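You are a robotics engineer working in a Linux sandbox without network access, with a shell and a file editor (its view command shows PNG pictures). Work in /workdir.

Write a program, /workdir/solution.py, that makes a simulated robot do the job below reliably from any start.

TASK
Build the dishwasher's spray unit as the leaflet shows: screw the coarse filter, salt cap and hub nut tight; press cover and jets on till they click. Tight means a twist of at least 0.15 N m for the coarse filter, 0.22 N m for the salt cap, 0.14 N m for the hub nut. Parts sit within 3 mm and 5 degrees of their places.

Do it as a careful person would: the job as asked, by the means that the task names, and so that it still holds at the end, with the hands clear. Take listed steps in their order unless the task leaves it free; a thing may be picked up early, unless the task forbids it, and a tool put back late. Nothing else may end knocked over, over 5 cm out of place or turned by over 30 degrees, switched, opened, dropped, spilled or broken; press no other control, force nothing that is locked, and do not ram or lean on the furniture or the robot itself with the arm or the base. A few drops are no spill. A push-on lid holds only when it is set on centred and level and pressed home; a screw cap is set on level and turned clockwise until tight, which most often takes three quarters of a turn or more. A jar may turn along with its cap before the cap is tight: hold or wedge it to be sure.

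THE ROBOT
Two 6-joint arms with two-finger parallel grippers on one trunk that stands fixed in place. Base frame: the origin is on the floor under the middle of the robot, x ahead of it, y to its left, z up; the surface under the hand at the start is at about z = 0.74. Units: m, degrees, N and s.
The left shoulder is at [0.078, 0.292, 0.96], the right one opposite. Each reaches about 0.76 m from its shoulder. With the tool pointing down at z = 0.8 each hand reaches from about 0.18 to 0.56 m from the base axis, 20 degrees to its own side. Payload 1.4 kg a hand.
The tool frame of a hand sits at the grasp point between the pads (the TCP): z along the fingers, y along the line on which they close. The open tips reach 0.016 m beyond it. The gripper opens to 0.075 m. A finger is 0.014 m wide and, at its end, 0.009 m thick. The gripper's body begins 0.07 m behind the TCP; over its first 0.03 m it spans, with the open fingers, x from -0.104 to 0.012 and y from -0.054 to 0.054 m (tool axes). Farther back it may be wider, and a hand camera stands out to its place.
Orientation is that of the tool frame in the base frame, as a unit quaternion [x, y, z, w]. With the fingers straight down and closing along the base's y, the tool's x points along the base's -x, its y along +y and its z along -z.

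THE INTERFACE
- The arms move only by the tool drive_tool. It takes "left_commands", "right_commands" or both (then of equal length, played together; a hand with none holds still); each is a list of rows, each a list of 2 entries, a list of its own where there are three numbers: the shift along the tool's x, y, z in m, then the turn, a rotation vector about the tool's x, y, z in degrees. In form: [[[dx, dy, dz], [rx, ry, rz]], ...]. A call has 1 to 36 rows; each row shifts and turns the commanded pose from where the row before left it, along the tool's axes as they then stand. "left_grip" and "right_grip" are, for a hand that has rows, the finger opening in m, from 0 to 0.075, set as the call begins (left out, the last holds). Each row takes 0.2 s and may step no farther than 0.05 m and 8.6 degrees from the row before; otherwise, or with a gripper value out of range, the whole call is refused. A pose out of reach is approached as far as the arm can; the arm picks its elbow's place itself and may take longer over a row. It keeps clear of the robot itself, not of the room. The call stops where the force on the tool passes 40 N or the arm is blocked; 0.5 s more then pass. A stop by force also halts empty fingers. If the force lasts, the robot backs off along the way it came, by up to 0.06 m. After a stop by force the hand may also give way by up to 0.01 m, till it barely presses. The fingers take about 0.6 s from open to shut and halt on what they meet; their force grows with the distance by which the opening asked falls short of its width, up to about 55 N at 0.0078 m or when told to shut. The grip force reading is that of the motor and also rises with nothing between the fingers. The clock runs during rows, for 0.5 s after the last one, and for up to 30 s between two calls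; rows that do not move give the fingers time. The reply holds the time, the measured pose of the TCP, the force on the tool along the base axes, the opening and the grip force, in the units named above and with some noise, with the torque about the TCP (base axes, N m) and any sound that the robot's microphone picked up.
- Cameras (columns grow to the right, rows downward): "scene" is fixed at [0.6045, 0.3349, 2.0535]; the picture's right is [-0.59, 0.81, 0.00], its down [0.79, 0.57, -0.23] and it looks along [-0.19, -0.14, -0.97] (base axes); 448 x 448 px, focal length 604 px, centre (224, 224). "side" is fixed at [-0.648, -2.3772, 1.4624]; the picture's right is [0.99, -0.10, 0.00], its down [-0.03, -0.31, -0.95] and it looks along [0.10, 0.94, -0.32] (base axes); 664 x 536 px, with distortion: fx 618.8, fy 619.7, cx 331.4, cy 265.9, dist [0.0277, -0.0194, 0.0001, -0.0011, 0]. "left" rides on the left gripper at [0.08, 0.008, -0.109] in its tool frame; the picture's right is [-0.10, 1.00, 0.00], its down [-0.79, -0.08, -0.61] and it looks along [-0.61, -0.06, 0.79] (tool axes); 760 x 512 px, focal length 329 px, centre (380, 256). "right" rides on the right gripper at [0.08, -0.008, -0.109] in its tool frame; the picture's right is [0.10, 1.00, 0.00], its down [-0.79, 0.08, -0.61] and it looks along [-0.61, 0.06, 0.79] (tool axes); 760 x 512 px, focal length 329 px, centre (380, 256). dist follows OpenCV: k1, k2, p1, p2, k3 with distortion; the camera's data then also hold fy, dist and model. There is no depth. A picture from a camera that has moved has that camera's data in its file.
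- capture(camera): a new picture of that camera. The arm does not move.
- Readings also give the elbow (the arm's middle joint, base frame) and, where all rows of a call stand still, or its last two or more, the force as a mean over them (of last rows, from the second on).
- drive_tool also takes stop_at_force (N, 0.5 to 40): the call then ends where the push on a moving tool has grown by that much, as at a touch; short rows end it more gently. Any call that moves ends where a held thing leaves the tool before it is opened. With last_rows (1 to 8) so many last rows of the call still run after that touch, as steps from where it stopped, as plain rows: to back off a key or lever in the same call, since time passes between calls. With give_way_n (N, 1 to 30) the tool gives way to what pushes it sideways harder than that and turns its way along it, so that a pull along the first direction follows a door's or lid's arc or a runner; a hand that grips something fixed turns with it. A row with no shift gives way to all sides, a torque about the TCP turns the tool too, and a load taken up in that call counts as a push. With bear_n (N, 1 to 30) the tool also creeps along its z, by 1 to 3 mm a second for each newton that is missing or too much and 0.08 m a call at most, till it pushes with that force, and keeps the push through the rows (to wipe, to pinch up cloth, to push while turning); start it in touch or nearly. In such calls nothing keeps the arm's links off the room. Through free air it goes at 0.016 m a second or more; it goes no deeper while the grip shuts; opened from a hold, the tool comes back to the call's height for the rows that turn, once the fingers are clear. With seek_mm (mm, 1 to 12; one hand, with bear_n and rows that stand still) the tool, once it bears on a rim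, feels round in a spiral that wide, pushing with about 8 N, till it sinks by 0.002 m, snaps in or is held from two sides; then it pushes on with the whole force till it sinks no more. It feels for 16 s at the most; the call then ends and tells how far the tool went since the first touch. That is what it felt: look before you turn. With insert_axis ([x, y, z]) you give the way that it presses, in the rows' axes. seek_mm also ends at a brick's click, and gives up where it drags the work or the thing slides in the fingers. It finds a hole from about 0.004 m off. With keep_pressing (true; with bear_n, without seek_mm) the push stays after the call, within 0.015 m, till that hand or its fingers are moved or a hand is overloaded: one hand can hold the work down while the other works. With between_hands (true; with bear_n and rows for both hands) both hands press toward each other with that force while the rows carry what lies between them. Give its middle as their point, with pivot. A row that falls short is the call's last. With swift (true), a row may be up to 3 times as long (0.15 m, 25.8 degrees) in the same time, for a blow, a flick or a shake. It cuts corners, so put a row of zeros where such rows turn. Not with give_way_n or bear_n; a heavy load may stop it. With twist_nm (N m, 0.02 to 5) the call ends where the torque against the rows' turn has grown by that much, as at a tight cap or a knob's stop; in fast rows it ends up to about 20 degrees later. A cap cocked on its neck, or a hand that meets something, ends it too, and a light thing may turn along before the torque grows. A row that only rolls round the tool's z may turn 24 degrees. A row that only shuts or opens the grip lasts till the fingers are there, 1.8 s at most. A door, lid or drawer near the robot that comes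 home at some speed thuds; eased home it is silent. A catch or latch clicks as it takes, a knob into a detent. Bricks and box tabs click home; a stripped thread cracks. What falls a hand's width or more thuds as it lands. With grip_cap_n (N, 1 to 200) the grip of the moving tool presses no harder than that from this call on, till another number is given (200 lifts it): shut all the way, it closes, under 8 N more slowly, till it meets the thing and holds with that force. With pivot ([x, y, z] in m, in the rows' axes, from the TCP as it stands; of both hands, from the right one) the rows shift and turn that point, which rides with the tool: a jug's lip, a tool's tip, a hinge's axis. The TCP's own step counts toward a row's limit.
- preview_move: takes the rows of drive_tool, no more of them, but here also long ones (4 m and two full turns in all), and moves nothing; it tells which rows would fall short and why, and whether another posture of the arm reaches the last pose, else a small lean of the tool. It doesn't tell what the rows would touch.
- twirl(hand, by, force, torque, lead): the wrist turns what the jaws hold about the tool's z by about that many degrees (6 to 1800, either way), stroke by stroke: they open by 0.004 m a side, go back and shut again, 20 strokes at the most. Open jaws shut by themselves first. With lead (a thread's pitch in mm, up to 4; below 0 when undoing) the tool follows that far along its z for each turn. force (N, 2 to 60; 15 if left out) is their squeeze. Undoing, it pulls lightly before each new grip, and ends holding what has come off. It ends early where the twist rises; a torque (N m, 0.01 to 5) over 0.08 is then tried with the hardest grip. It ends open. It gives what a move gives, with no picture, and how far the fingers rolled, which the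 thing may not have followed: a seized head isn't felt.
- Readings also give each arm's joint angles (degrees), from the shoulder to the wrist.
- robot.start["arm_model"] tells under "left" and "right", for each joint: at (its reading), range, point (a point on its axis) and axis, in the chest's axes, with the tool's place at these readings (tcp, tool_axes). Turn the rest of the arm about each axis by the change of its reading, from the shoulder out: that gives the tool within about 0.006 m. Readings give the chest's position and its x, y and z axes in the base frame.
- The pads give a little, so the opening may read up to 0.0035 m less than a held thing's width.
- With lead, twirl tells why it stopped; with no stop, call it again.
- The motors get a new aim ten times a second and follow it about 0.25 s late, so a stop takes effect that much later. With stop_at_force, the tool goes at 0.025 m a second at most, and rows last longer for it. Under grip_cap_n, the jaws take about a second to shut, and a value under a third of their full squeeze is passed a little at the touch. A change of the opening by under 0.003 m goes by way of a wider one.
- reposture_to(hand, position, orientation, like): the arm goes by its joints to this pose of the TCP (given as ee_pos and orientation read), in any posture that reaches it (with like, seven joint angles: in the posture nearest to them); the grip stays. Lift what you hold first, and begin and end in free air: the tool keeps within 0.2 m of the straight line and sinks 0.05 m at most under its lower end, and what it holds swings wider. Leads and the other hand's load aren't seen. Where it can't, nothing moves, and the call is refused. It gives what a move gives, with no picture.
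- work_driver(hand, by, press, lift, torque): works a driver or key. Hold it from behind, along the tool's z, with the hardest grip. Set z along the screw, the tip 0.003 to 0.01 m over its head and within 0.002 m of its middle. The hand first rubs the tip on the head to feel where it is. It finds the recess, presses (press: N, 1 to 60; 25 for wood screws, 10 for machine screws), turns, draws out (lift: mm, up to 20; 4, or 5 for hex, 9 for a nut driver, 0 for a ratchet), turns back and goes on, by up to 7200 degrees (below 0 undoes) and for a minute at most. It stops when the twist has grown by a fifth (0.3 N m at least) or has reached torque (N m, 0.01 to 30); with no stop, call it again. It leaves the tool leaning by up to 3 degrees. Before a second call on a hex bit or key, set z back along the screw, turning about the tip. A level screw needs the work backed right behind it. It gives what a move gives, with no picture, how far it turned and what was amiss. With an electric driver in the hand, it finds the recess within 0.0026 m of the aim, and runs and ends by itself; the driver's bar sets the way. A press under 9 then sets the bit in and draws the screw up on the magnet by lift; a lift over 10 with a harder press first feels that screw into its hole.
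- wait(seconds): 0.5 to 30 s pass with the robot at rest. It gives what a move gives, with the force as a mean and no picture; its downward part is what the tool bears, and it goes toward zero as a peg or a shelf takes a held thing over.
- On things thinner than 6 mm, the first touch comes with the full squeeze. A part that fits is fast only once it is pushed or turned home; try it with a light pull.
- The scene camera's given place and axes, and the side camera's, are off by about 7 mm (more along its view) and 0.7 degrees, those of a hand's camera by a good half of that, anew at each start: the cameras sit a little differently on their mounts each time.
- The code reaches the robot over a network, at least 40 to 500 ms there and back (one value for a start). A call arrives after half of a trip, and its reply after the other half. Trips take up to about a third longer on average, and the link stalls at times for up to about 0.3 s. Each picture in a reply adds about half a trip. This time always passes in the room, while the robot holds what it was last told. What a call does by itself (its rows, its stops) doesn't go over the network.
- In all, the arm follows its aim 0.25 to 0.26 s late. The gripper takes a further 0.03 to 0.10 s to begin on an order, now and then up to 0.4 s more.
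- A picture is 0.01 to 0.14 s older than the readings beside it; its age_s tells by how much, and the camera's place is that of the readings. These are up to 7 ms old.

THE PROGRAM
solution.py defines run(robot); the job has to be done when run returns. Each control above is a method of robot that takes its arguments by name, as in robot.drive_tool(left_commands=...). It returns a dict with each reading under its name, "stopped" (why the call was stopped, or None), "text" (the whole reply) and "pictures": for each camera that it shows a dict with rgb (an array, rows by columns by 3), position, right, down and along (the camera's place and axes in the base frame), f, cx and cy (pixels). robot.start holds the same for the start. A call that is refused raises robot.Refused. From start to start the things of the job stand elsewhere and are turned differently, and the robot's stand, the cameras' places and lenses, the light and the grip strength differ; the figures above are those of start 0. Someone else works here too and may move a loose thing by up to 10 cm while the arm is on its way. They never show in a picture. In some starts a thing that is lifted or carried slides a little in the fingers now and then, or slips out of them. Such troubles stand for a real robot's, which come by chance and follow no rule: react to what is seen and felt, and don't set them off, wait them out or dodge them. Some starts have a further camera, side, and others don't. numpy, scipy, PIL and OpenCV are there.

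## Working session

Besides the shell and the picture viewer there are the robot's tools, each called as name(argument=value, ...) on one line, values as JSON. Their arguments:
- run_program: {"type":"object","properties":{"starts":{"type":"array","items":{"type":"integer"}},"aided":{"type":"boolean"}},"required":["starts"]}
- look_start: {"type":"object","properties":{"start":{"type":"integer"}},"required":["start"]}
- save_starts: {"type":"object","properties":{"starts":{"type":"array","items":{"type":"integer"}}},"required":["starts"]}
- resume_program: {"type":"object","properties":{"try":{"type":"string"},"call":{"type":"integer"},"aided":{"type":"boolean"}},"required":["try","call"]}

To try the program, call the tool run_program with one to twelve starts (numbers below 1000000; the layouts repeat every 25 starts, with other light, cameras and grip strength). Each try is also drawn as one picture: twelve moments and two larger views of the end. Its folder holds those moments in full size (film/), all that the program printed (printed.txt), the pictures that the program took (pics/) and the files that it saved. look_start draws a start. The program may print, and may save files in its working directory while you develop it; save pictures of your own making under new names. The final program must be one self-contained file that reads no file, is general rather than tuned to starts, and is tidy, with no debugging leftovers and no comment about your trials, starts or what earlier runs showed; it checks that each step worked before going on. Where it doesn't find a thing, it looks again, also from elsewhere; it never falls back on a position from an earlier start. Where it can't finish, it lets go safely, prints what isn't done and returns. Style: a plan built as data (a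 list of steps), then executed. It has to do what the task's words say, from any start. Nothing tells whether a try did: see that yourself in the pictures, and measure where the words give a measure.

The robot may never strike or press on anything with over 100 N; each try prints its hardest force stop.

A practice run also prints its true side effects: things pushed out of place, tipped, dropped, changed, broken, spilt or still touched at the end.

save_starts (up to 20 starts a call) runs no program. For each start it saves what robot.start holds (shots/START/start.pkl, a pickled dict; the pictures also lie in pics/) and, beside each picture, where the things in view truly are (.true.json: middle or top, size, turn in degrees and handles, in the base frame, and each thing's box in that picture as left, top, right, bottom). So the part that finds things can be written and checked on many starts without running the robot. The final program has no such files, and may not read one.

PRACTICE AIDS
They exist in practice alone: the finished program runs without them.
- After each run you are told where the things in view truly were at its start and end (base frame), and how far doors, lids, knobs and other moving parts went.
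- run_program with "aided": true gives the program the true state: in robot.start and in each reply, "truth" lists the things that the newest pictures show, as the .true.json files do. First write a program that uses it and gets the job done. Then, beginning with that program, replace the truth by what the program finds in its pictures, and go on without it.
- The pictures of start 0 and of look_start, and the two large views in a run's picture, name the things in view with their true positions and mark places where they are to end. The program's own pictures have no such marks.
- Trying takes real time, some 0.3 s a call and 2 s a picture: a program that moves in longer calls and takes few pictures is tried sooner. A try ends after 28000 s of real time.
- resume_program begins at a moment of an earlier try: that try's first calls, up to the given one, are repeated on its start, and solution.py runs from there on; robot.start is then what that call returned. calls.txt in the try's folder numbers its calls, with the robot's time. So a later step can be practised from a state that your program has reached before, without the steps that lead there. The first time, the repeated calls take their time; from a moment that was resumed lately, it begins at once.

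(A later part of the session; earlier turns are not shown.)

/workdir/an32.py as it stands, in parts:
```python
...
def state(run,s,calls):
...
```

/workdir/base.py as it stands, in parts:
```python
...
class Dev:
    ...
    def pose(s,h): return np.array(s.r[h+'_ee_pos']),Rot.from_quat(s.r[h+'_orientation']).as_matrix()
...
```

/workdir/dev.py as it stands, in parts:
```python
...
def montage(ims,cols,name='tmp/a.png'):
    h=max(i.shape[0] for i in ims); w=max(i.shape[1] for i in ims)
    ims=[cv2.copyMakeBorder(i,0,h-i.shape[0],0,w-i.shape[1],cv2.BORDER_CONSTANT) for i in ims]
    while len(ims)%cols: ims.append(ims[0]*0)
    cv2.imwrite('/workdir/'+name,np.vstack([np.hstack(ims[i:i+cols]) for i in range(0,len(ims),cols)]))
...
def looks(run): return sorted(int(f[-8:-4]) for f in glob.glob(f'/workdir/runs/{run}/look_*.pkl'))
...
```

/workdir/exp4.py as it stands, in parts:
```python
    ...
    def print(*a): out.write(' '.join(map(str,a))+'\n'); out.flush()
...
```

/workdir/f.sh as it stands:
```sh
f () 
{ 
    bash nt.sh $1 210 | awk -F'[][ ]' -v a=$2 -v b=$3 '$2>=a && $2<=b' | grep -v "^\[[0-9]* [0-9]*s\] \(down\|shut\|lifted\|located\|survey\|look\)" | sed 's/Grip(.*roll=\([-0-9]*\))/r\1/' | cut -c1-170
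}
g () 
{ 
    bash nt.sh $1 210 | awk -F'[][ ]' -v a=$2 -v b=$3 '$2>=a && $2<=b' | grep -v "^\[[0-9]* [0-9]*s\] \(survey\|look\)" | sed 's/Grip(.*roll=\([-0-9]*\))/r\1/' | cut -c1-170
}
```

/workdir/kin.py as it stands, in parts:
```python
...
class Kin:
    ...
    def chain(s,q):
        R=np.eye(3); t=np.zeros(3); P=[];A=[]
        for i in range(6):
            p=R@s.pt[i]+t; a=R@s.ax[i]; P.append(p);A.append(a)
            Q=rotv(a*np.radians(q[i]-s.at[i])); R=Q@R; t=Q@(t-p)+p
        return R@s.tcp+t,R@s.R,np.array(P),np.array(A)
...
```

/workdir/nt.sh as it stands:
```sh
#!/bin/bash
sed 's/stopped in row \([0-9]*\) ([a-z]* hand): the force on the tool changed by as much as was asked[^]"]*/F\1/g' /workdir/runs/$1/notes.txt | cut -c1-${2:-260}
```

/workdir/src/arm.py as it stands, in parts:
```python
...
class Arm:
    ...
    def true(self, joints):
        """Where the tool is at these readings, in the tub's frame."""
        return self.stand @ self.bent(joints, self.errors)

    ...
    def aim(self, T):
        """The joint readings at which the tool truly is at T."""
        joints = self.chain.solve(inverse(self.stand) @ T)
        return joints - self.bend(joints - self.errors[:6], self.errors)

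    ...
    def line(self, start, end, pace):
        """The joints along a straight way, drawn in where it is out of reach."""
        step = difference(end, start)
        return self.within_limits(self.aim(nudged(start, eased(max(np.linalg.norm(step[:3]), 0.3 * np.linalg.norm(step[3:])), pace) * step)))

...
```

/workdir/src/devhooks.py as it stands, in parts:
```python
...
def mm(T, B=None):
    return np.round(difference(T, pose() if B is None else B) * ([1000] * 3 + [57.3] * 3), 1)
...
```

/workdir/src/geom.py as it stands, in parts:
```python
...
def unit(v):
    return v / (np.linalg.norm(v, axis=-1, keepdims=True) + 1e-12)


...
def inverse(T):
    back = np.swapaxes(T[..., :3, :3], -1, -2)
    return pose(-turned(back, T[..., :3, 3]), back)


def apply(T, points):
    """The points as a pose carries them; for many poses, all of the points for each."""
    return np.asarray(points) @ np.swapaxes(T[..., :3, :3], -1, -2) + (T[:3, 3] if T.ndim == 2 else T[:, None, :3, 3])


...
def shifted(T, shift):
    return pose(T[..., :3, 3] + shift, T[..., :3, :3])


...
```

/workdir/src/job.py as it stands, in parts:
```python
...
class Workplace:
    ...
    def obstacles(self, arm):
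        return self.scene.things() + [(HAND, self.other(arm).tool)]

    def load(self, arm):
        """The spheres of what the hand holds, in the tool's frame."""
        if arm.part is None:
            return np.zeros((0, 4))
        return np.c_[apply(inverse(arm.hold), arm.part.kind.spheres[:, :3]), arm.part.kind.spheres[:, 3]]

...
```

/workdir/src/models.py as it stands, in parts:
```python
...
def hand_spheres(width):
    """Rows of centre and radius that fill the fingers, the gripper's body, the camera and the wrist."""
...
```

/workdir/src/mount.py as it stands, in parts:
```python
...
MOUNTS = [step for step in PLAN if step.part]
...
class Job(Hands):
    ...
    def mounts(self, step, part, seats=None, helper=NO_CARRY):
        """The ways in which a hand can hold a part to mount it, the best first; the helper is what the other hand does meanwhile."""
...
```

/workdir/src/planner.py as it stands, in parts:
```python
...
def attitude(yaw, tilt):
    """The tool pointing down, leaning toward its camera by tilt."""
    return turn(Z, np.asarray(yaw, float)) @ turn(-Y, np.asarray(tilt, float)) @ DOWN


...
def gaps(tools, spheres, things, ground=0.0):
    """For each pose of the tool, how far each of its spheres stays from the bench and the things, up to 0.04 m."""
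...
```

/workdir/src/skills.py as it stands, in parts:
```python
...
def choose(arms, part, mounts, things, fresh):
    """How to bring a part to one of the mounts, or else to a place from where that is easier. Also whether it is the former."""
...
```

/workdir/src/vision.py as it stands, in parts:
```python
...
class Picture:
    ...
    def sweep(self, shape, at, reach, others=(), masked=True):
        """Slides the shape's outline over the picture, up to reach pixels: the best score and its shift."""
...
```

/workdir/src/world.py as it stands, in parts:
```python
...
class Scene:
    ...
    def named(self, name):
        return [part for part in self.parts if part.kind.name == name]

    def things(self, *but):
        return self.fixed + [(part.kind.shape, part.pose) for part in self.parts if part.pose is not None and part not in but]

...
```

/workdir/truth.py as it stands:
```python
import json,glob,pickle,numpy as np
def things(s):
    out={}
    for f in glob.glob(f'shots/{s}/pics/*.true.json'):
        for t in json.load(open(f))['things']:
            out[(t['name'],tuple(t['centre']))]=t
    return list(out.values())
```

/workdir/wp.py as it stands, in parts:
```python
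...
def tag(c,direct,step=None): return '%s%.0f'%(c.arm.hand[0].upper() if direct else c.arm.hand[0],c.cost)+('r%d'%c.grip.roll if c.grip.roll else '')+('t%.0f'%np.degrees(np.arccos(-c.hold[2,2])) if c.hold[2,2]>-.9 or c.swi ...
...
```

```bash
cd /workdir; cat an56.py; cat an32.py; cat wp.py; cat wpa.sh; cat dev.py
```

```text
from an32 import *
ims=[]
for run,s,c0,name in ('037_start113',13,120,'mesh plate'),('037_start123',23,222,'fine filter'):
    w,arm=state(run,s,[c for c in looks(run) if c<=c0]); part=w.scene.named(name)[0]; step=[m for m in MOUNTS if m.part==name][0]
    for a in w.arms:
        if a is not arm: a.joints=a.aim(inverse(w.calibration.tub)@pose((.24,a.side*.365,1.03),attitude(a.side*20,0)))
    ims.append(draw_top(w,run))
    c,direct=choose(w.arms,part,w.mounts(step,part),w.scene.things(part),True); print(tag(c,direct),mm(c.source),mm(c.target),mm(c.hold))
    arm=c.arm; arm.joints=arm.aim(c.source@c.hold); arm.part,arm.hold,arm.width=part,c.hold,c.grip.width; part.pose=None
    sh=sidestep(arm,hand_spheres(arm.width),w.load(arm),w.scene.things()); print(sh)
    arm.joints=arm.aim(shifted(c.source@c.hold,sh+.03*Z))
    goal=shifted(c.target,.03*Z)@c.hold
    print(arm.joints,arm.aim(goal),why(w,arm,arm.tool),why(w,arm,goal))
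    for h in 0.05,.1,.15:
        a,b=(shifted(T,max(0,h-T[2,3])*Z) for T in (arm.tool,goal)); print(h,[why(w,arm,T) for T in arm.true(arm.line(arm.tool,a,.03))][-2:],[why(w,arm,T) for T in arm.true(arm.sweep(a,b,.1))])
montage(ims,2)
from wp import *
def state(run,s,calls):
    w=job(s)
    for c in calls:
        d=pickle.load(open(f'runs/{run}/look_{c:04d}.pkl','rb')); tub=d['tub']; w.calibration.place=np.r_[tub[:2,3],heading(tub)]
        for a,e in zip(w.arms,d.get('errors',[a.errors for a in w.arms])): a.calibrate(e,tub)
        w.placed={MOUNTS[i]:w.scene.parts[j] for i,j in d.get('placed',())}
        w.scene.fixed[3]=TRUNK,inverse(tub)
        for p,T,l in zip(w.scene.parts,d['poses'],d['loose']): p.pose,p.loose=T,l
        arm=w.arms[d['hand']=='right']; arm.joints=arm.aim(d['camera']@inverse(d['mount'])); arm.width=d['width']
        if d['held'] is not None: arm.part,arm.hold=w.scene.parts[d['held']],d['hold']
    return w,arm
def why(w,arm,T):
    sp=np.vstack([hand_spheres(arm.width),w.load(arm)])
    return [(k,round(gaps(T[None],sp,[t],-1).min()*1000),int(gaps(T[None],sp,[t],-1).argmin())) for k,t in enumerate(w.obstacles(arm)) if gaps(T[None],sp,[t],-1).min()<.02]
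if __name__=='__main__':
  for run,s,calls in (('032_start4',4,(4,17)),('032_start22',22,(7,3)),('032_start3',3,looks('032_start3')[-3:])):
    w,arm=state(run,s,calls); goal=inverse(w.calibration.tub) @ pose((0.24, arm.side * 0.365, 1.03), attitude(arm.side * 20, 0))
    print(run,arm.hand,mm(arm.tool),arm.joints,why(w,arm,arm.tool),why(w,arm,goal),mm(w.arms[1].tool))
    print([ (round(T[2,3],2),why(w,arm,T)) for T in arm.true(arm.sweep(arm.tool,goal,.06))])
from an8 import *
def note(*a): pass
import dev; dev.note=note
SEED=int(os.environ.get('SEED',0))
def job(s):
    r=R(); r.start=pickle.load(open(f'shots/{s}/start.pkl','rb')); tub,parts=layout(s)
    if tub is None: tub=pose((.41,.185,.74),turn(Z,float(TUB19)))
    w=Job(r); w.calibration.place=np.r_[tub[:2,3],heading(tub)]
    rng=np.random.default_rng(s*100+SEED)
    for a in w.arms: a.calibrate(rng.normal(size=len(Arm.DOUBT))*Arm.DOUBT*(SEED>0),tub)
    S=w.scene=Scene(inverse(tub))
    for n,T in parts:
        free=[p for p in S.named(n) if p.pose is None]
        if free: free[0].pose=inverse(tub)@T
    return w
TUB19=-0.4
def draw_top(w,title='',sc=700,tools=()):
    tub=w.calibration.tub; im=np.full((int(.55*sc),int(1.1*sc),3),235,np.uint8)
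    def px(P): return np.c_[(.55-P[...,1].ravel())*sc,(.65-P[...,0].ravel())*sc]
    cv2.rectangle(im,tuple(np.int32(px(np.array([.168,.43,0]))[0])),tuple(np.int32(px(np.array([0,-.43,0]))[0])),(90,90,90),-1)
    for shape,at in w.scene.things():
        if shape is TRUNK: continue
        T=tub@at; col=(0,0,0)
        for p in w.scene.parts:
            if p.pose is at: col={'orange jet':(0,120,255),'drain valve':(0,0,255),'salt cap':(0,160,0),'hub nut':(255,0,0),'fine filter':(255,120,0),'white jet':(200,0,200),'pump cover':(200,0,200)}.get(p.kind.name,(80,80,80))
        for lo,hi in shape.boxes:
            P=apply(T,[(lo[0],lo[1],0),(hi[0],lo[1],0),(hi[0],hi[1],0),(lo[0],hi[1],0)]); cv2.polylines(im,[np.int32(px(P))],True,col,1,cv2.LINE_AA)
        for x,y,_,r,lo,hi in shape.tubes: cv2.circle(im,tuple(np.int32(px(apply(T,(x,y,0)))[0])),int(r*sc+.5),col,1 if r>.017 else -1,cv2.LINE_AA)
    return cv2.putText(im,title,(4,18),0,.6,(0,0,200),2)
def tag(c,direct,step=None): return '%s%.0f'%(c.arm.hand[0].upper() if direct else c.arm.hand[0],c.cost)+('r%d'%c.grip.roll if c.grip.roll else '')+('t%.0f'%np.degrees(np.arccos(-c.hold[2,2])) if c.hold[2,2]>-.9 or c.swing and c.hold[2,2]>-.99 else '')+('s%d'%c.swing if 0<c.swing<195 else '')+('P' if c.grip in BLADE_GRIPS else '')+('W' if c.grip.width==.038 else '')+('a%d'%(c.grip.xy[0]*1000) if c.grip.xy[0] and not c.grip.yaws else '')+('h' if c.grip.risk in(5,8,10,19,11,13,22) and not c.grip.yaws and c.grip.height>.008 else '')
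def pk(w,part,c): row.append('>'+part.kind.name.split()[0]+':'+tag(c,False)); c.arm.part=part
def la(w,arm,target): arm.part.pose=target; arm.part=None
def rk(w,cup,part,uses):
    c=w.fetch(cup,uses); c.arm.part=None; row.append('RAKE %s %s '%(np.round(part.pose[:2,3]*1000),np.round(c.target[:,:2,3]*1000).tolist())); part.pose=trailing(c.target[:,:3,3],part); cup.pose=None; c.arm.part,c.arm.grip,c.arm.hold=cup,c.grip,c.hold; w.put_down(c.arm)
row=[]
Job.pick=pk; Job.lay_aside=la; Job.rake=rk; Job.turn_blade=lambda w,g,*a:(w.spin(g),row.append("TURN%.0f"%g)); Job.survey=lambda *a:None
if __name__=='__main__':
  for s in map(int,sys.argv[1:]):
    w=job(s); row=[]; t=time.process_time()
    for p in w.scene.parts:
        if p.pose is None and p.kind.grips: p.pose=pose((.15,-.33,0))
    for step in PLAN:
        if step.action=='make_room': row.append('['); w.make_room(step); row.append(']')
        if not step.part: continue
        parts=[p for p in w.scene.named(step.part) if p.loose and p.pose is not None]
        part=min(parts,key=lambda part: np.linalg.norm(part.pose[:3,3]-w.seats(step)[0,:3,3]))
        try:
            h=NO_CARRY if step.base=='tub' else w.pair(step,part)
            if h.cost>8 and step.base!='tub': row.append('H%.0f'%h.cost)
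            c=w.fetch(part,lambda:w.mounts(step,part,helper=h)); row.pop()
            if len(tag(c,True))>2: row.append(step.part.split()[0]+':'+tag(c,True))
        except Failure as f: row.append('FAIL '+step.part+str(np.round(part.pose[:2,3]*1000)))
        part.pose,part.loose,w.placed[step]=w.seats(step)[0],False,part
    print(s,'%.0fs'%(time.process_time()-t),' '.join(row),flush=True)
(python3 wp.py $(seq 0 12) > tmp/w0.txt 2>&1 &  python3 wp.py $(seq 13 24) > tmp/w1.txt 2>&1; wait); cat tmp/w0.txt tmp/w1.txt
import os; os.environ['OMP_NUM_THREADS']=os.environ['OPENBLAS_NUM_THREADS']='1'
import pickle,sys,glob,time
for _m in open('/workdir/src/ORDER').read().split(): exec(compile(open(f'/workdir/src/{_m}.py').read(),f'src/{_m}.py','exec'))
np.set_printoptions(precision=2,suppress=True,linewidth=200)
def read(pic): return pose(pic['position'],Rotation.from_matrix(np.array([pic['right'],pic['down'],pic['along']]).T).as_matrix())
def MOUNT(h):
    s=1 if h=='left' else -1
    return pose((.08,s*.00786,-.109),Rotation.from_matrix([[-s*.0974,-.787,-.6092],[.99525,-s*.0772,-s*.0594],[0,-.6121,.7908]]).as_matrix())
def canvas(pic,z=1,gain=1): return cv2.resize(np.clip(pic.rgb[:,:,::-1]*gain,0,255).astype('uint8'),None,fx=z,fy=z,interpolation=cv2.INTER_CUBIC)
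def draw(im,pic,shape,at,others=(),col=(0,255,0),z=1,masked=True):
    for u in pic.edges(shape,at,others,masked)[2]: cv2.circle(im,np.int32(((u+.5)*z-.5)*16),12,col,-1,cv2.LINE_AA,4)
def montage(ims,cols,name='tmp/a.png'):
    h=max(i.shape[0] for i in ims); w=max(i.shape[1] for i in ims)
    ims=[cv2.copyMakeBorder(i,0,h-i.shape[0],0,w-i.shape[1],cv2.BORDER_CONSTANT) for i in ims]
    while len(ims)%cols: ims.append(ims[0]*0)
    cv2.imwrite('/workdir/'+name,np.vstack([np.hstack(ims[i:i+cols]) for i in range(0,len(ims),cols)]))
from truth import things as _things
def layout(s):
    """true poses: tub, list of (name, pose)"""
    T={}
    for k in (s%25,s%25+25):
        for t in _things(k): T[t['name'],tuple(t['centre'])]=t
    T=list(T.values()); T=[t for i,t in enumerate(T) if not any(u['name']==t['name'] and np.linalg.norm(np.subtract(u['centre'],t['centre']))<.005 for u in T[:i])]
    P=lambda t:pose((*t['centre'][:2],t['foot_top_z'][0]),turn(Z,float(t['yaw'])))
    c=[t for t in T if t['name']=='crumb catcher']
    tub=P(c[0])@pose((-.41,.05,0),turn(Z,90.)) if c else None
    return tub,[(t['name'],P(t)) for t in T]
cv2.setNumThreads(1)
_sums={}
def relook(run,call):
    """-> picture, scene, record of a logged look"""
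    d=pickle.load(open(f'/workdir/runs/{run}/look_{call:04d}.pkl','rb'))
    if run not in _sums: _sums[run]={int(cv2.imread(f).sum()):f for f in glob.glob(f'/workdir/runs/{run}/pics/*t.png')}
    d['shot']['rgb']=cv2.imread(_sums[run][d['sum']])[:,:,::-1]
    S=Scene(inverse(d['tub']))
    for p,T,l in zip(S.parts,d['poses'],d['loose']): p.pose,p.loose=T,l
    d['tool']=d['camera']@inverse(d['mount'])
    return Picture(d['shot'],d['camera'],d['mount'],d['width']),S,d
def looks(run): return sorted(int(f[-8:-4]) for f in glob.glob(f'/workdir/runs/{run}/look_*.pkl'))
def mm(T,B=None): return np.round(difference(T,pose() if B is None else B)*([1000]*3+[57.3]*3),1)
```

```bash
cd /workdir; . f.sh; g 037_start119 680 730; echo; g 037_start114 735 765; echo; g 037_start115 680 705; echo; g 037_start112 340 430
```

```text
[683 1383s] down [ 0.2  0.2 -0.3 -0.1 -0.   0.2]
[684 1384s] shut 0.0152 35.5 [-0.8  0.1 -1.1 -0.1  0.1  0.2]
[685 1386s] lifted 0.0152 [0. 0. 0.] []
[690 1401s] base 0.99 73 [-1.1 -1.2  0.2  0.1 -0.   0. ]
[704 1421s] down [ 1.9 -0.2  3.  -0.2 -0.7  0.1]
[705 1422s] STOP stopped in row 1 (left hand): the force on the tool passed its limit at 40 N (the readings are from after the stop); the commanded pose is now the measur
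[705 1422s] shut 0.013 0.0 [-1.5 -1.5  7.5 -0.9 -0.2 -0.1]
[706 1423s] FAILURE press orange jet the fingers did not close on it
[713 1446s] in hand 1.00 27 / 1.00 26 [ 1.2 -0.1  1.1 -0.  -0.7  0. ] [-0.7  0.   3.6 -0.  -3.4  0. ]
[715 1450s] aside ['stops so far: 1, the hardest at 40 N', "F6"] [-0.5 -1.1 -0.6 -0.   0.1 -0.4]
[719 1458s] pair 2.9 0 left
[719 1458s] ===== orange jet 3.8 right r0 tilt 0 0 [-111.5 -301.1    0.     0.     0.    35.6] [  -0. -130.  120.]
[722 1461s] located orange jet [ 0.4 -0.3 -0.   0.  -0.   0. ]
[729 1471s] down [-0.5 -0.  -0.6 -0.1  0.1  0. ]
[730 1473s] shut 0.015 35.4 [-1.5 -0.  -0.9  0.   0.1  0. ]

[746 1390s] down [ 1.2 -1.   2.4 -0.5 -0.5  0. ]
[747 1392s] shut 0.0067 41.4 [-0.6 -0.5  3.2 -0.4 -0.2 -0.6]
[748 1393s] FAILURE press orange jet the fingers did not close on it
[757 1416s] in hand 1.00 27 / 1.00 25 [ 0.8 -0.2  1.3  0.  -0.8  0. ] [-1.2  0.   3.9  0.2 -3.6 -0. ]
[759 1419s] aside ["F6"] [-0.4 -0.4 -0.3  0.1  0.4  0.3]
[763 1426s] pair 2.6 0 left
[763 1426s] ===== orange jet 3.5 right r0 tilt 0 0 [-111.4 -280.4    0.     0.     0.    36.3] [   1. -130.  120.]

[689 1327s] down [ 0.2 -0.4  1.  -0.   0.  -0.1]
[690 1328s] shut 0.0 3.2 [ 0.2 -0.3 -0.1 -0.   0.  -0.1]
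[691 1329s] FAILURE press orange jet the fingers did not close on it
[692 1332s] pair 2.8 0 right
[692 1332s] ===== orange jet 4.3 left r0 tilt 0 0 [ -85.  -243.1   -0.    -0.    -0.    48. ] [ -0. 130. 120.]
[697 1345s] FAILURE press orange jet it is not where it was
[698 1348s] pair 2.8 0 right
[698 1348s] ===== orange jet 6.0 right r0 tilt 0 0 [ -99.7 -324.5    0.     0.    -0.    12. ] [-111. -160.    0.]
[702 1361s] located orange jet [-2.   0.2 -0.   0.  -0.  -0. ]

[340 652s] felt 0.001 [ 0.8 -1.   2.1 -0.1 -0.   0.1] [-4.7, -2.3, -0.6]
[341 654s] lowered 8 ["F8"] [-0.3  0.1  9.7  0.2  0.1  0.3] [2.4, 2.6, 2.0]
[342 657s] lowered 12 ["F10"] [-1.2  0.5  9.4  0.7  0.4 -0.1] [-0.4, -1.3, 1.3]
[343 658s] felt 0.001 [ 0.5  0.1  5.3 -0.3 -0.3  0.1] [-1.1, -2.2, 1.3]
[344 662s] felt 0.0015 [ 0.7  0.5  5.9 -0.1  0.1 -0. ] [1.2, 0.7, -0.1]
[345 667s] felt 0.002 [ 0.5 -0.   5.6 -0.  -0.4  0.1] [1.2, 1.1, 2.4]
[346 671s] felt 0.003 [ 0.9 -1.   5.6 -0.1 -0.2 -0.4] [-4.2, -2.7, 1.9]
[347 675s] felt None [ 0.1  1.4  6.4  0.  -0.1  0.3] [6.4, 3.4, 1.4]
[351 680s] in hand 0.84 72 / 0.85 73 [-0.  -0.   0.  -0.4 -0.3 -0. ] [-0.3 -0.   0.4 -1.1 -1.   0. ]
[351 680s] base 0.93 139 [ 0.5 -1.  -0.2  0.   0.  -0.1]
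[362 690s] presented [ 0.8 -0.6 21.5  0.1 -0.  -0.1]
[363 692s] felt 0.001 [-1.3  1.3  0.8 -0.3  0.1 -0.1] [-4.8, -3.3, 0.0]
[364 694s] lowered 8 ["F8"] [-1.2  1.4  9.8  0.  -0.1 -0.1] [0.0, -0.8, 0.6]
[365 697s] lowered 12 ["F9"] [-1.7  1.1  9.6  0.4  0.2 -0.2] [-2.5, -2.1, 0.4]
[366 698s] felt 0.001 [ 0.7  0.9  5.9  0.1 -0.3  0.3] [-0.6, 0.1, 1.7]
[367 702s] felt 0.0015 [-0.4  1.9  6.3 -0.1 -0.3  0.2] [5.1, 2.9, 1.1]
[368 707s] felt 0.002 [ 0.4  0.2  5.7  0.3 -0.1  0.1] [0.3, 0.2, 2.3]
[369 711s] felt 0.003 [ 0.2  0.5  6.5  0.2  0.2 -0.4] [2.2, 1.3, 2.0]
[370 715s] felt None [ 0.5 -0.6  6.5  0.2 -0.1  0.1] [5.6, 3.8, 0.9]
[375 720s] in hand 0.87 75 / 0.85 73 [-0.1  0.   0.1 -0.3 -0.3 -0. ] [-0.3  0.   0.3 -0.7 -0.9 -0. ]
[375 720s] base 0.96 136 [-0.7 -0.2 -0.4 -0.1  0.   0.1]
[386 731s] presented [ 0.7  0.2 21.2  0.  -0.  -0.1]
[387 733s] felt 0.001 [ 0.4  0.7  3.3 -0.1 -0.2  0.1] [0.5, -0.2, -0.9]
[388 737s] felt 0.0015 [ 0.6  0.4  3.1  0.1 -0.3 -0. ] [5.2, 4.1, 0.2]
[389 742s] felt 0.002 [ 0.9 -0.1  3.   0.   0.1  0.1] [0.8, -0.1, -0.2]
[390 746s] felt 0.003 [ 0.4  0.4  2.   0.  -0.  -0.2] [1.5, 0.7, -0.8]
[391 748s] lowered 8 ["F8"] [-0.8  0.   9.7  0.5  0.2 -0.4] [-2.2, -1.2, 0.1]
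[392 750s] lowered 12 ["F9"] [-1.   0.3 10.6  1.   0.4 -0.5] [-1.3, -1.5, -0.4]
[393 752s] felt 0.001 [ 0.3  0.4  5.4 -0.6 -0.4  0.3] [3.0, 0.1, 0.1]
[394 756s] felt 0.0015 [ 0.6  0.7  5.2 -0.  -0.4  0.1] [0.5, 0.5, 1.3]
[395 760s] felt 0.002 [ 0.5  0.4  5.1  0.  -0.3  0.1] [2.3, 0.5, 2.6]
[396 764s] felt 0.003 [ 0.4  0.4  5.4  0.1  0.3 -0.1] [3.0, 2.2, 1.0]
[397 769s] felt None [ 0.1  0.5  5.6 -0.  -0.1 -0.3] [5.8, 3.7, 2.0]
[397 769s] FAILURE lay salt seal it does not go home
[402 786s] in hand 1.00 86 / 1.00 86 [ 0.   0.1  0.2 -0.7 -0.  -0. ] [-0.   0.2  0.3 -1.4 -0.1  0. ]
[404 789s] aside ["F5"] [-0.5 -0.4  8.3 -0.1  0.3 -0. ]
[408 795s] ===== salt seal 5.7 right r0 tilt 10 0 [ -93.5 -240.4    0.     0.     0.    30. ] [  0. -78.  78.]
[411 800s] located salt seal [ 1.7 -1.   0.   0.  -0.   0. ]
[423 813s] down [-0.8  0.1 -0.1 -0.1  0.1  0.1]
[424 814s] shut 0.0505 31.5 [-0.8  0.1  0.  -0.1  0.1  0.1]
[425 816s] lifted 0.0505 [0. 0. 0.] []
[429 824s] in hand 0.90 77 / 0.92 80 [-0.7  0.   0.4 -0.5 -0.1 -0. ] [-0.9  0.1  0.7 -0.7 -0.3  0. ]
[429 824s] base 0.85 158 [-0.2  1.5 -0.7 -0.  -0.1  0. ]
```

```bash
cd /workdir; python3 an56.py
```

```text
l10 [ 33.3 276.4   0.    0.   -0.   35.2] [-89. 280.   0.   0.   0. 168.] [ 10. -36.  21.   0. 180.   0.]
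[0. 0. 0.]
[-25.8   34.91 103.97  38.84  91.55  14.23] [-63.57  10.89 140.62  26.07  91.95 109.27] [(0, 11, 75), (1, 10, 194)] [(1, 9, 48), (3, 9, 178)]
0.05 [[(0, 11, 75), (1, 10, 194)]] [[(0, 8, 75), (1, 6, 194)], [(0, 4, 75), (1, 2, 194)], [(0, 8, 75), (1, 11, 194)], [(0, 10, 169), (1, -1, 48)], [(0, -1, 182), (1, -14, 48), (3, 15, 190)], [(0, 12, 182), (1, -8, 48), (3, 7, 191)], [(1, 3, 48), (3, 8, 191)], [(1, 9, 48), (3, 9, 178)]]
0.1 [[(0, 12, 75), (1, 10, 194)], [(0, 13, 75), (1, 10, 194)]] [[(0, 11, 75), (1, 6, 194)], [(0, 9, 75), (1, 2, 194)], [(0, 14, 75), (1, 11, 194)], [(0, 16, 169), (1, -1, 48)], [(0, 7, 182), (1, -13, 48), (3, 10, 190)], [(0, 16, 182), (1, -8, 48), (3, -7, 191)], [(1, 3, 48), (3, -16, 192)], [(1, 9, 48), (3, -21, 192)]]
0.15 [[(1, 10, 194)], [(1, 10, 194)]] [[(1, 6, 194)], [(1, 2, 194)], [(1, 11, 194)], [(1, 0, 48)], [(1, -13, 48), (3, 18, 190)], [(1, -8, 48), (3, 8, 191)], [(1, 3, 48), (3, 5, 193)], [(1, 9, 48), (3, 4, 194)]]
r11t34 [ 265.8 -277.5    0.    -0.    -0.     6. ] [-90.8 220.    0.    0.    0.   72. ] [ -6.2   0.   74.2   0.  146.    0. ]
[0. 0. 0.]
[ 4.94 58.94 50.79 31.65 88.48 -0.22] [65.26 61.14 45.6  34.26 84.63 -4.51] [] []
0.05 [[]] [[(2, 15, 135)], [(2, 11, 103), (14, 14, 123)], [(7, -7, 127)], [(7, -9, 75)], [(5, 20, 119)], [(0, -25, 123), (1, -13, 75), (4, -4, 125)], [(0, -25, 91), (4, -4, 81)], [(0, 2, 75), (4, 10, 77)], [], []]
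0.1 [[]] [[(2, 15, 135)], [(2, 11, 103), (14, 14, 123)], [(7, -7, 127)], [(7, -9, 75)], [(5, 20, 119)], [(0, -25, 123), (1, -13, 75), (4, -4, 125)], [(0, -25, 91), (4, -4, 81)], [(0, 2, 75), (4, 10, 77)], [], []]
0.15 [[], []] [[], [], [], [], [], [(0, -3, 127), (4, 0, 123)], [(0, -4, 123), (4, 0, 107)], [(0, 5, 75), (4, 11, 75)], [], []]
```

```bash
cd /workdir; . f.sh; g 037_start112 300 341; g 037_start112 429 460; ls runs/037_start112/v03[3-9]* runs/037_start112/v04[0-5]*; python3 -c "
from dev import *
fs=sorted(glob.glob('runs/037_start112/v03[2-9]*')+glob.glob('runs/037_start112/v04[0-5]*'))
print(fs)
montage([cv2.putText(cv2.imread(f),f.split('/')[-1],(4,18),0,.6,(0,0,255),2) for f in fs[:12]],3)
"
```

```text
[304 595s] in hand 0.39 33 / 0.83 71 [-0.2 -0.4 -0.3 -0.2 -0.8  0. ] [-0.6  0.2 -0.9 -6.9 -4.8 -0. ]
[304 595s] base 0.92 131 [ 0.3  0.1 -0.5 -0.  -0.2  0.1]
[315 608s] presented [ 0.7  0.6 22.2 -0.1 -0.1  0.1]
[316 609s] felt 0.001 [ 0.4 -1.3  1.7  0.3  0.  -0.4] [0.9, 0.6, 0.3]
[317 612s] lowered 8 ["F9"] [-1.4  0.  10.5  0.3  0.1 -0.2] [2.5, 1.7, 0.3]
[318 614s] lowered 12 ["F11"] [-1.7 -0.7  9.2  0.5  0.6 -0.4] [-1.1, -0.5, 0.0]
[319 617s] lowered 12 ["F10"] [-1.8 -0.2  8.4  1.1  0.6 -0.5] [-1.2, -1.4, 1.2]
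[320 618s] felt 0.001 [ 0.1  0.3  5.8 -0.5 -0.1  0.1] [-1.2, -1.2, 2.2]
[321 622s] felt 0.0015 [-0.4  0.1  6.  -0.3 -0.2  0.3] [-2.6, -2.3, 0.8]
[322 627s] felt 0.002 [ 0.4 -0.1  6.1 -0.1 -0.1  0.1] [0.8, 0.4, 1.1]
[323 631s] felt 0.003 [-0.1  0.2  5.7  0.1 -0.1 -0.1] [-1.5, -2.6, 1.6]
[324 635s] felt None [ 0.1  0.1  6.2  0.   0.2 -0. ] [1.8, -0.2, 0.4]
[329 641s] in hand 0.83 71 / 0.85 73 [ 0.3 -0.  -0.6 -0.5 -0.6 -0. ] [-0.1 -0.  -0.1 -1.5 -1.8 -0. ]
[329 641s] base 0.93 134 [-0.1 -0.3 -0.3 -0.  -0.1  0.1]
[339 650s] presented [ 0.3  0.  21.2  0.2 -0.1 -0.2]
[340 652s] felt 0.001 [ 0.8 -1.   2.1 -0.1 -0.   0.1] [-4.7, -2.3, -0.6]
[341 654s] lowered 8 ["F8"] [-0.3  0.1  9.7  0.2  0.1  0.3] [2.4, 2.6, 2.0]
[429 824s] in hand 0.90 77 / 0.92 80 [-0.7  0.   0.4 -0.5 -0.1 -0. ] [-0.9  0.1  0.7 -0.7 -0.3  0. ]
[429 824s] base 0.85 158 [-0.2  1.5 -0.7 -0.  -0.1  0. ]
[440 834s] presented [-0.3  0.2 19.   0.1  0.2  0.2]
[441 835s] felt 0.001 [-0.5  0.1  5.2 -0.1  0.1 -0.2] [0.1, -1.1, 2.3]
[442 840s] felt 0.0015 [-0.3 -0.   2.9  0.1 -0.2 -0. ] [2.5, 1.8, 0.8]
[443 844s] felt 0.002 [ 0.1  0.3  1.2 -0.   0.4  0.1] [-2.5, -2.1, -0.5]
[444 846s] lowered 8 ["F10"] [-0.3 -0.7  1.5 -0.2  0.4 -0.1] [-0.1, -0.3, 0.5]
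[450 852s] base 0.93 222 [ 0.8  0.2 -0.2  0.1 -0.  -0.1]
[450 852s] mounted 1.00 55 [-0.6 -0.5  1.7  0.5 -0.1  0. ]
[450 852s] ===== salt cap 11.4 right r0 tilt 29 0 [ 207.2 -211.3    0.    -0.    -0.    18. ] [ -93. -200.    0.]
[454 861s] located salt cap [ 0.1 -2.6  0.   0.  -0.   0. ]
runs/037_start112/v0351_held.jpg
runs/037_start112/v0351_over.jpg
runs/037_start112/v0375_held.jpg
runs/037_start112/v0375_over.jpg
runs/037_start112/v0402_held.jpg
runs/037_start112/v0411_at.jpg
runs/037_start112/v0429_held.jpg
runs/037_start112/v0429_over.jpg
runs/037_start112/v0450_done.jpg
runs/037_start112/v0454_at.jpg
['runs/037_start112/v0329_held.jpg', 'runs/037_start112/v0329_over.jpg', 'runs/037_start112/v0351_held.jpg', 'runs/037_start112/v0351_over.jpg', 'runs/037_start112/v0375_held.jpg', 'runs/037_start112/v0375_over.jpg', 'runs/037_start112/v0402_held.jpg', 'runs/037_start112/v0411_at.jpg', 'runs/037_start112/v0429_held.jpg', 'runs/037_start112/v0429_over.jpg', 'runs/037_start112/v0450_done.jpg', 'runs/037_start112/v0454_at.jpg']
```

View /workdir/tmp/a.png

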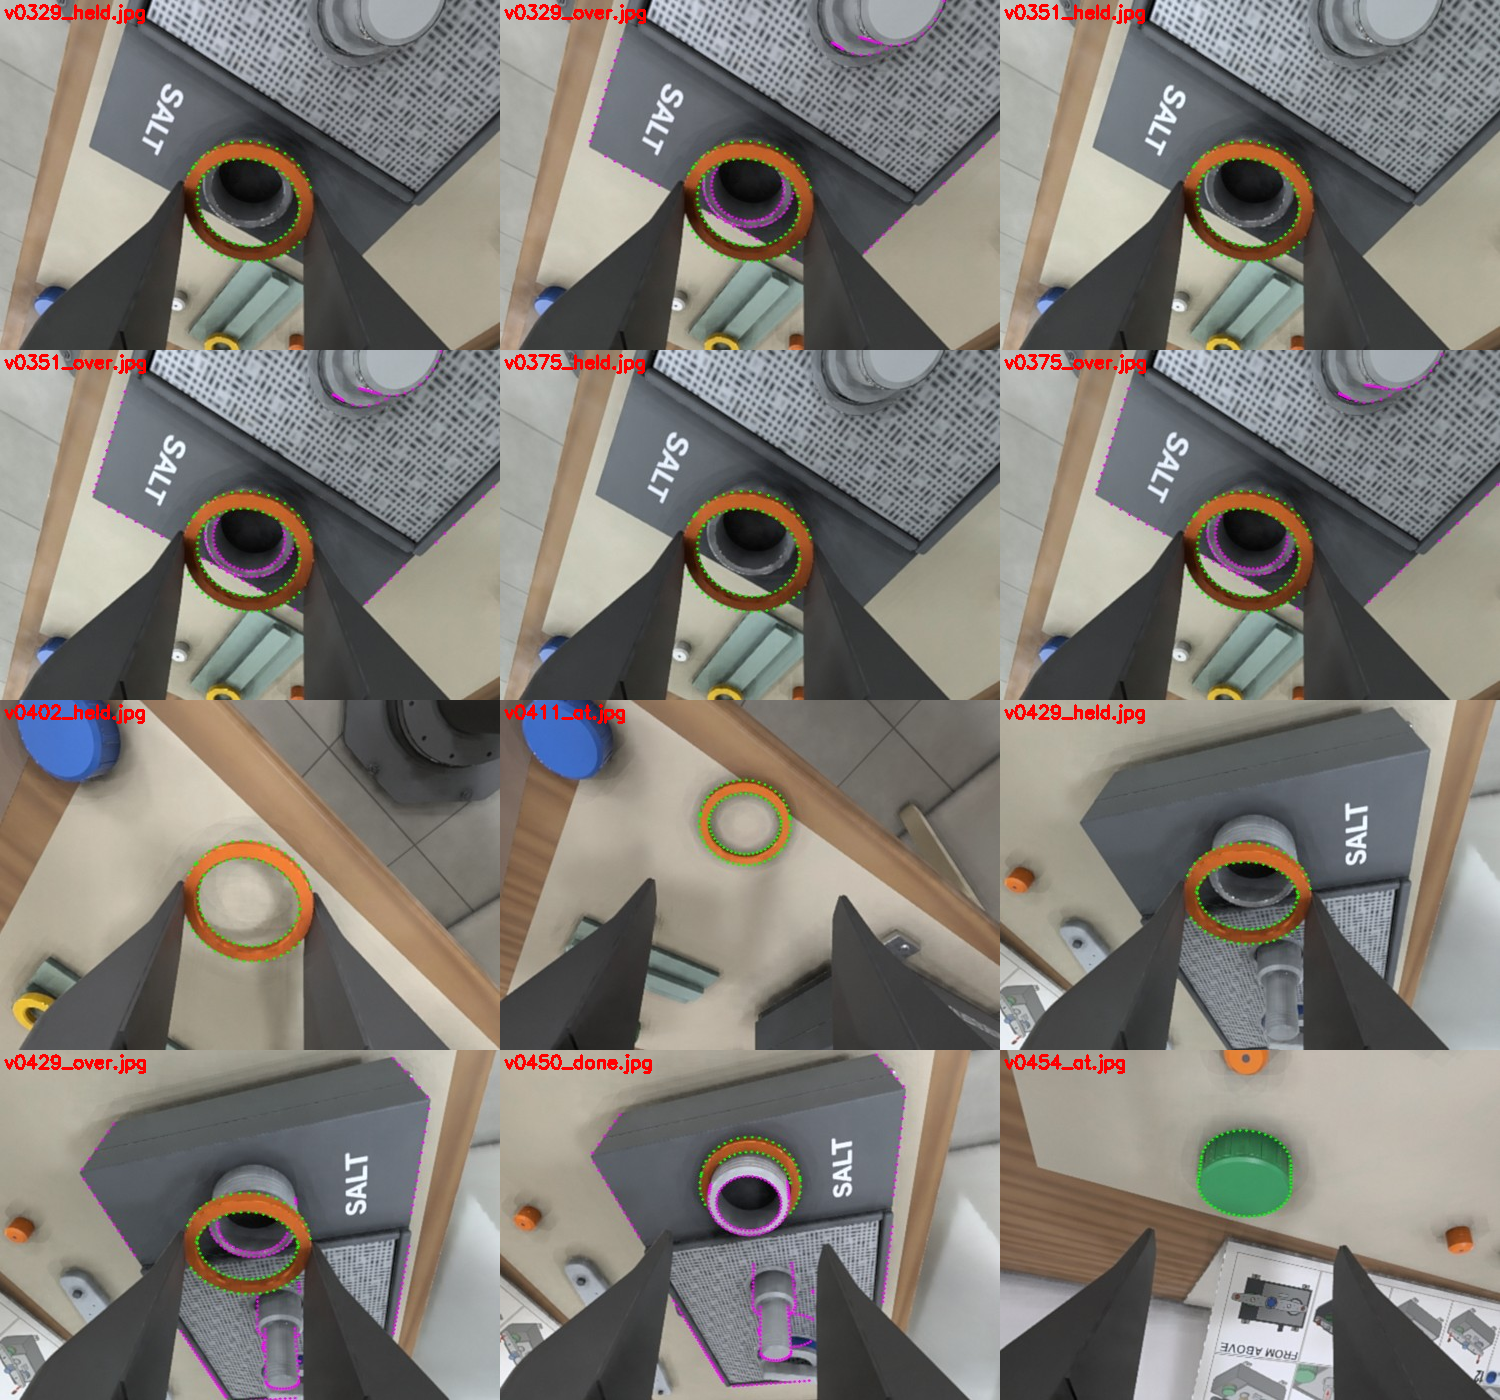

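```bash
cd /workdir; cat > an57.py <<'E'
from an32 import *
def cases():
  for run,s,c0,name in ('037_start113',13,120,'mesh plate'),('037_start123',23,222,'fine filter'):
    w,arm=state(run,s,[c for c in looks(run) if c<=c0]); part=w.scene.named(name)[0]; step=[m for m in MOUNTS if m.part==name][0]
    for a in w.arms:
        if a is not arm: a.joints=a.aim(inverse(w.calibration.tub)@pose((.24,a.side*.365,1.03),attitude(a.side*20,0)))
    c,direct=choose(w.arms,part,w.mounts(step,part),w.scene.things(part),True); print(tag(c,direct),mm(c.source),mm(c.target),mm(c.hold))
    arm=c.arm; arm.joints=arm.aim(c.source@c.hold); arm.part,arm.hold,arm.width=part,c.hold,c.grip.width; part.pose=None
    arm.joints=arm.aim(shifted(c.source@c.hold,.03*Z))
    yield w,arm,shifted(c.target,.03*Z)@c.hold
for w,arm,goal in cases():
    sp=np.vstack([hand_spheres(arm.width),w.load(arm)]); things=w.obstacles(arm); pace=.03
    start=arm.tool; shoulder = apply(arm.stand, arm.chain.points[0]) * (1, 1, 0); print(shoulder)
    for height in np.arange(min(start[2, 3], goal[2, 3]), 0.36, 0.025):
        above, beyond = (shifted(T, max(0, height - T[2, 3]) * Z) for T in (start, goal))
        legs, middle = (arm.line(start, above, pace), arm.line(beyond, goal, pace)), shoulder - 0.33 * unit(shoulder) + height * Z
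        o=[round(gaps(arm.true(l),sp,things).min()*1000) for l in legs]
        for via in ([], [pose(beyond[:3, 3], above[:3, :3])], [pose(above[:3, 3], beyond[:3, :3])],[pose(middle, above[:3, :3]), pose(middle, beyond[:3, :3])]):
            stops = [above, *via, beyond]
            o.append([round(gaps(arm.true(arm.sweep(a, b, pace)),sp,things).min()*1000) for a, b in zip(stops, stops[1:])])
        print('%.3f'%height,o)
E
python3 an57.py; . f.sh; g 037_start123 215 245;  g 037_start113 112 175
```

```text
l10 [ 33.3 276.4   0.    0.   -0.   35.2] [-89. 280.   0.   0.   0. 168.] [ 10. -36.  21.   0. 180.   0.]
[-0.24  0.11  0.  ]
0.051 [10, 9, [-14], [-47, -46], [-26, -26], [-26, -27, -26]]
0.076 [10, -3, [-17], [-55, -54], [-11, -17], [-20, -20, -20]]
0.101 [10, -21, [-21], [-55, -54], [0, -21], [-18, -17, -42]]
0.126 [10, -21, [-20], [-55, -54], [10, -20], [-16, -14, -20]]
0.151 [10, -21, [-13], [-55, -54], [10, 5], [-2, -2, -2]]
0.176 [10, -21, [-13], [-55, -54], [10, 8], [13, 23, 7]]
0.201 [10, -21, [-12], [-55, -54], [10, 8], [13, 40, 7]]
0.226 [10, -21, [-12], [-55, -54], [10, 8], [13, 40, 7]]
0.251 [10, -21, [-12], [-55, -54], [10, 8], [13, 40, 7]]
0.276 [10, -21, [-13], [-55, -54], [10, 8], [13, 40, 7]]
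0.301 [-2, -21, [-18], [-56, -55], [-2, 8], [1, 40, 7]]
0.326 [-17, -21, [-32], [-57, -57], [-17, -6], [-14, 40, -7]]
0.351 [-38, -21, [-54], [-57, -57], [-38, -21], [-35, 40, -22]]
r11t34 [ 265.8 -277.5    0.    -0.    -0.     6. ] [-90.8 220.    0.    0.    0.   72. ] [ -6.2   0.   74.2   0.  146.    0. ]
[-0.33 -0.34  0.  ]
0.104 [27, 30, [-25], [-22, -3], [15, -23], [-35, -16, -24]]
0.129 [30, 30, [-11], [-15, -3], [35, -12], [-18, -16, -18]]
0.154 [30, 26, [1], [-11, -6], [40, -9], [0, -3, 5]]
0.179 [30, 21, [22], [3, 4], [40, 8], [26, 22, 16]]
0.204 [29, 22, [28], [19, 23], [40, 27], [40, 40, 28]]
0.229 [28, 22, [23], [20, 23], [40, 23], [40, 40, 23]]
0.254 [28, 22, [28], [21, 28], [40, 28], [40, 40, 28]]
0.279 [28, 23, [36], [33, 36], [40, 36], [40, 40, 36]]
0.304 [28, 22, [40], [40, 40], [40, 40], [40, 40, 40]]
0.329 [28, 21, [40], [40, 40], [40, 40], [40, 40, 40]]
0.354 [28, 21, [40], [40, 40], [40, 40], [40, 40, 40]]
[222 458s] down [-0.4 -0.3 -1.2  0.2  0.  -0. ]
[223 460s] shut 0.0546 31.4 [-1.3  1.6 -0.7  0.3  0.1 -0. ]
[224 462s] lifted 0.0546 [0. 0. 0.] []
[224 462s] FAILURE lay fine filter no free way for the right hand
[229 472s] in hand 0.92 87 / 0.92 87 [-1.4  0.1 -0.8 -0.1 -0.1 -0. ] [-1.4  0.1 -1.  -0.1 -0.1  0. ]
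[231 476s] aside ["F3"] [-2.5 -1.8  2.3 -0.1  0.9 -0.2]
[235 482s] ===== fine filter 13.2 right r0 tilt 29 0 [ 226.7 -341.8    0.     0.     0.    -0.2] [-91. 200.   0.]
[238 486s] located fine filter [-0.3  2.3 -0.   0.  -0.   0. ]
[116 244s] located mesh plate [-0.5 -1.7  0.4  0.  -0.  -0.4]
[120 250s] down [-0.5 -0.  -0.  -0.1  0.3 -0.1]
[121 251s] shut 0.0115 34.7 [ 0.3  0.4 -0.2 -0.   0.3  0.1]
[122 253s] lifted 0.0115 [0. 0. 0.] []
[122 253s] FAILURE lay mesh plate no free way for the left hand
[128 267s] in hand 0.90 142 / 0.88 138 [-0.7 -0.7 -0.1  0.2 -0.2  0. ] [-0.6 -0.7 -0.2  0.2 -0.2  0. ]
[130 271s] aside ["F7"] [-0.2  1.5  0.8  0.1 -0.4  0.3]
[134 277s] ===== mesh plate 9.9 left r0 tilt 0 0 [ 10.8 281.5   0.    0.    0.    0.3] [-89. 280.   0.]
[137 283s] located mesh plate [-0.3 -1.8  0.4  0.  -0.  -0.1]
[142 290s] down [ 0.  -0.1 -0.4 -0.  -0.3  0.2]
[143 291s] shut 0.0112 34.4 [ 0.3 -0.2 -0.2  0.3 -0.  -0.1]
[144 293s] lifted 0.0112 [0. 0. 0.] []
[144 293s] FAILURE lay mesh plate no free way for the left hand
[148 303s] in hand 0.87 136 / 0.87 136 [-0.9 -0.6 -0.5 -0.  -0.   0.3] [-0.9 -0.6 -0.5 -0.  -0.   0.3]
[150 307s] aside ["F7"] [-0.1 -0.3  0.9 -0.2 -0.1 -0. ]
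[154 313s] ===== mesh plate 14.3 left r0 tilt 20 0 [ 30.9 279.7   0.    0.    0.   -0. ] [ 0. 50. 78.]
[157 320s] located mesh plate [ 0.2  0.2  1.1 -0.  -0.   0.1]
[164 329s] down [ 0.   0.1 -1.   0.2  0.1  0.1]
[165 330s] shut 0.0112 32.5 [-0.2 -0.2 -0.6  0.2  0.1  0. ]
[166 332s] lifted 0.0112 [0. 0. 0.] []
[170 341s] in hand 0.88 159 / 0.88 159 [-0.3 -0.8  0.3 -0.1 -0.   0.2] [-0.3 -0.8  0.3 -0.1 -0.   0.2]
[170 341s] base 0.00 0 [0. 0. 0. 0. 0. 0.]
[175 348s] presented [ 0.3 -0.1 25.8 -0.1 -0.1 -0.1]
```

```bash
cd /workdir; grep -n "=====" runs/037_start123/notes.txt | head -12 | sed 's/Grip(.*roll=\([-0-9]*\))/r\1/'; . f.sh; g 037_start123 200 224
```

```text
19:[44 129s] ===== drain valve 6.3 right r0 tilt 10 0 [   4.  -164.6    0.     0.    -0.    12. ] [-36.  40.  44.]
44:[99 226s] ===== pump cover 6.1 right r0 tilt 10 0 [ -90.6 -348.9    0.    -0.    -0.    18. ] [-36.  40.  58.]
58:[133 280s] ===== mesh plate 16.4 left r0 tilt 0 0 [-12.5 261.3   0.   -0.   -0.   68.6] [ 31. 280.   0.]
67:[155 328s] ===== mesh plate 14.1 left r0 tilt 20 0 [ 33.3 280.6   0.    0.    0.    0.3] [ 0. 50. 78.]
94:[209 424s] ===== fine filter 11.3 right r0 tilt 34 0 [ 265.8 -277.5    0.    -0.    -0.     6. ] [-91. 220.   0.]
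104:[235 482s] ===== fine filter 13.2 right r0 tilt 29 0 [ 226.7 -341.8    0.     0.     0.    -0.2] [-91. 200.   0.]
113:[263 529s] ===== fine filter 3.8 left r0 tilt 0 0 [-90.8 198.4   0.    0.    0.  -42. ] [ 0. 95. 23.]
131:[301 592s] ===== coarse filter 13.5 right r0 tilt 29 0 [ 211.9 -105.9    0.     0.    -0.     1.4] [-91. 200.   0.]
140:[326 645s] ===== coarse filter 4.1 left r0 tilt 0 195 [-91.  199.4   0.    0.    0.   71.9] [ 0. 95. 48.]
162:[371 731s] ===== salt seal 3.4 right r0 tilt 0 0 [  89.6 -142.7   14.     0.    -0.   -30. ] [  0. -78.  78.]
179:[407 791s] ===== salt cap 5.6 right r0 tilt 0 110 [  -9.4 -289.8    0.    -0.    -0.     6. ] [  0. -78.  83.]
213:[485 957s] ===== bearing washer 3.0 right r0 tilt 0 0 [ 106.4 -215.1   14.    -0.    -0.    72. ] [  0.   0. 101.]
[202 414s] presented [-0.3  0.3 25.2 -0.1  0.   0.2]
[203 416s] felt 0.001 [-0.  -0.5 -0.7  0.2 -0.1 -0.4] [-0.5, 1.1, -0.3]
[204 418s] lowered 8 ["F11"] [ 0.2  0.2 -0.2  0.3  0.4 -0.1] [-1.1, 0.8, -0.5]
[209 424s] base 0.85 136 [ 0.2 -0.4  0.   0.   0.   0.1]
[209 424s] mounted 0.80 78 [-0.1  1.1 -0.9 -2.4  0.5 -0.4]
[209 424s] ===== fine filter 11.3 right r0 tilt 34 0 [ 265.8 -277.5    0.    -0.    -0.     6. ] [-91. 220.   0.]
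[213 446s] located fine filter [-0.8  7.3  0.   0.  -0.   0. ]
[222 458s] down [-0.4 -0.3 -1.2  0.2  0.  -0. ]
[223 460s] shut 0.0546 31.4 [-1.3  1.6 -0.7  0.3  0.1 -0. ]
[224 462s] lifted 0.0546 [0. 0. 0.] []
[224 462s] FAILURE lay fine filter no free way for the right hand
```

```bash
cd /workdir; sed -i 's/if a is not arm: a.joints=.*/if a is not arm:\n            goals = inverse(w.calibration.tub) @ pose([(0.24, a.side * y, 1.03) for y in (0.365, 0.33, 0.295, 0.26)], attitude(a.side * 20, 0)); k=np.argmax(np.minimum(gaps(goals, hand_spheres(OPEN), w.scene.fixed).min(1), 0.015)); print("park",k,mm(goals[k]),w.calibration.place); a.joints=a.aim(goals[k])/' an57.py; python3 an57.py | tail -14
```

```text
park 1 [-170.5  294.1  290.    31.5 -177.2   -0. ] [ 0.41  0.04 -0.14]
r11t34 [ 265.8 -277.5    0.    -0.    -0.     6. ] [-90.8 220.    0.    0.    0.   72. ] [ -6.2   0.   74.2   0.  146.    0. ]
[-0.33 -0.34  0.  ]
0.104 [27, 30, [-25], [-22, -16], [15, -23], [-35, -16, -24]]
0.129 [30, 26, [-11], [-15, -13], [35, -12], [-18, -16, -18]]
0.154 [30, 4, [-8], [-11, -8], [40, -9], [0, -3, -8]]
0.179 [30, -12, [-9], [-3, -9], [40, -9], [26, 22, -9]]
0.204 [29, -11, [-3], [3, -3], [40, -3], [40, 40, -3]]
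0.229 [28, -9, [-4], [9, -4], [40, -4], [40, 40, -4]]
0.254 [28, -9, [-4], [16, -4], [40, -4], [40, 40, -4]]
0.279 [28, -10, [3], [23, 3], [40, 3], [40, 40, 3]]
0.304 [28, -11, [10], [31, 10], [40, 10], [40, 40, 10]]
0.329 [28, -12, [17], [39, 17], [40, 17], [40, 40, 17]]
0.354 [28, -11, [25], [40, 25], [40, 25], [40, 40, 25]]
```

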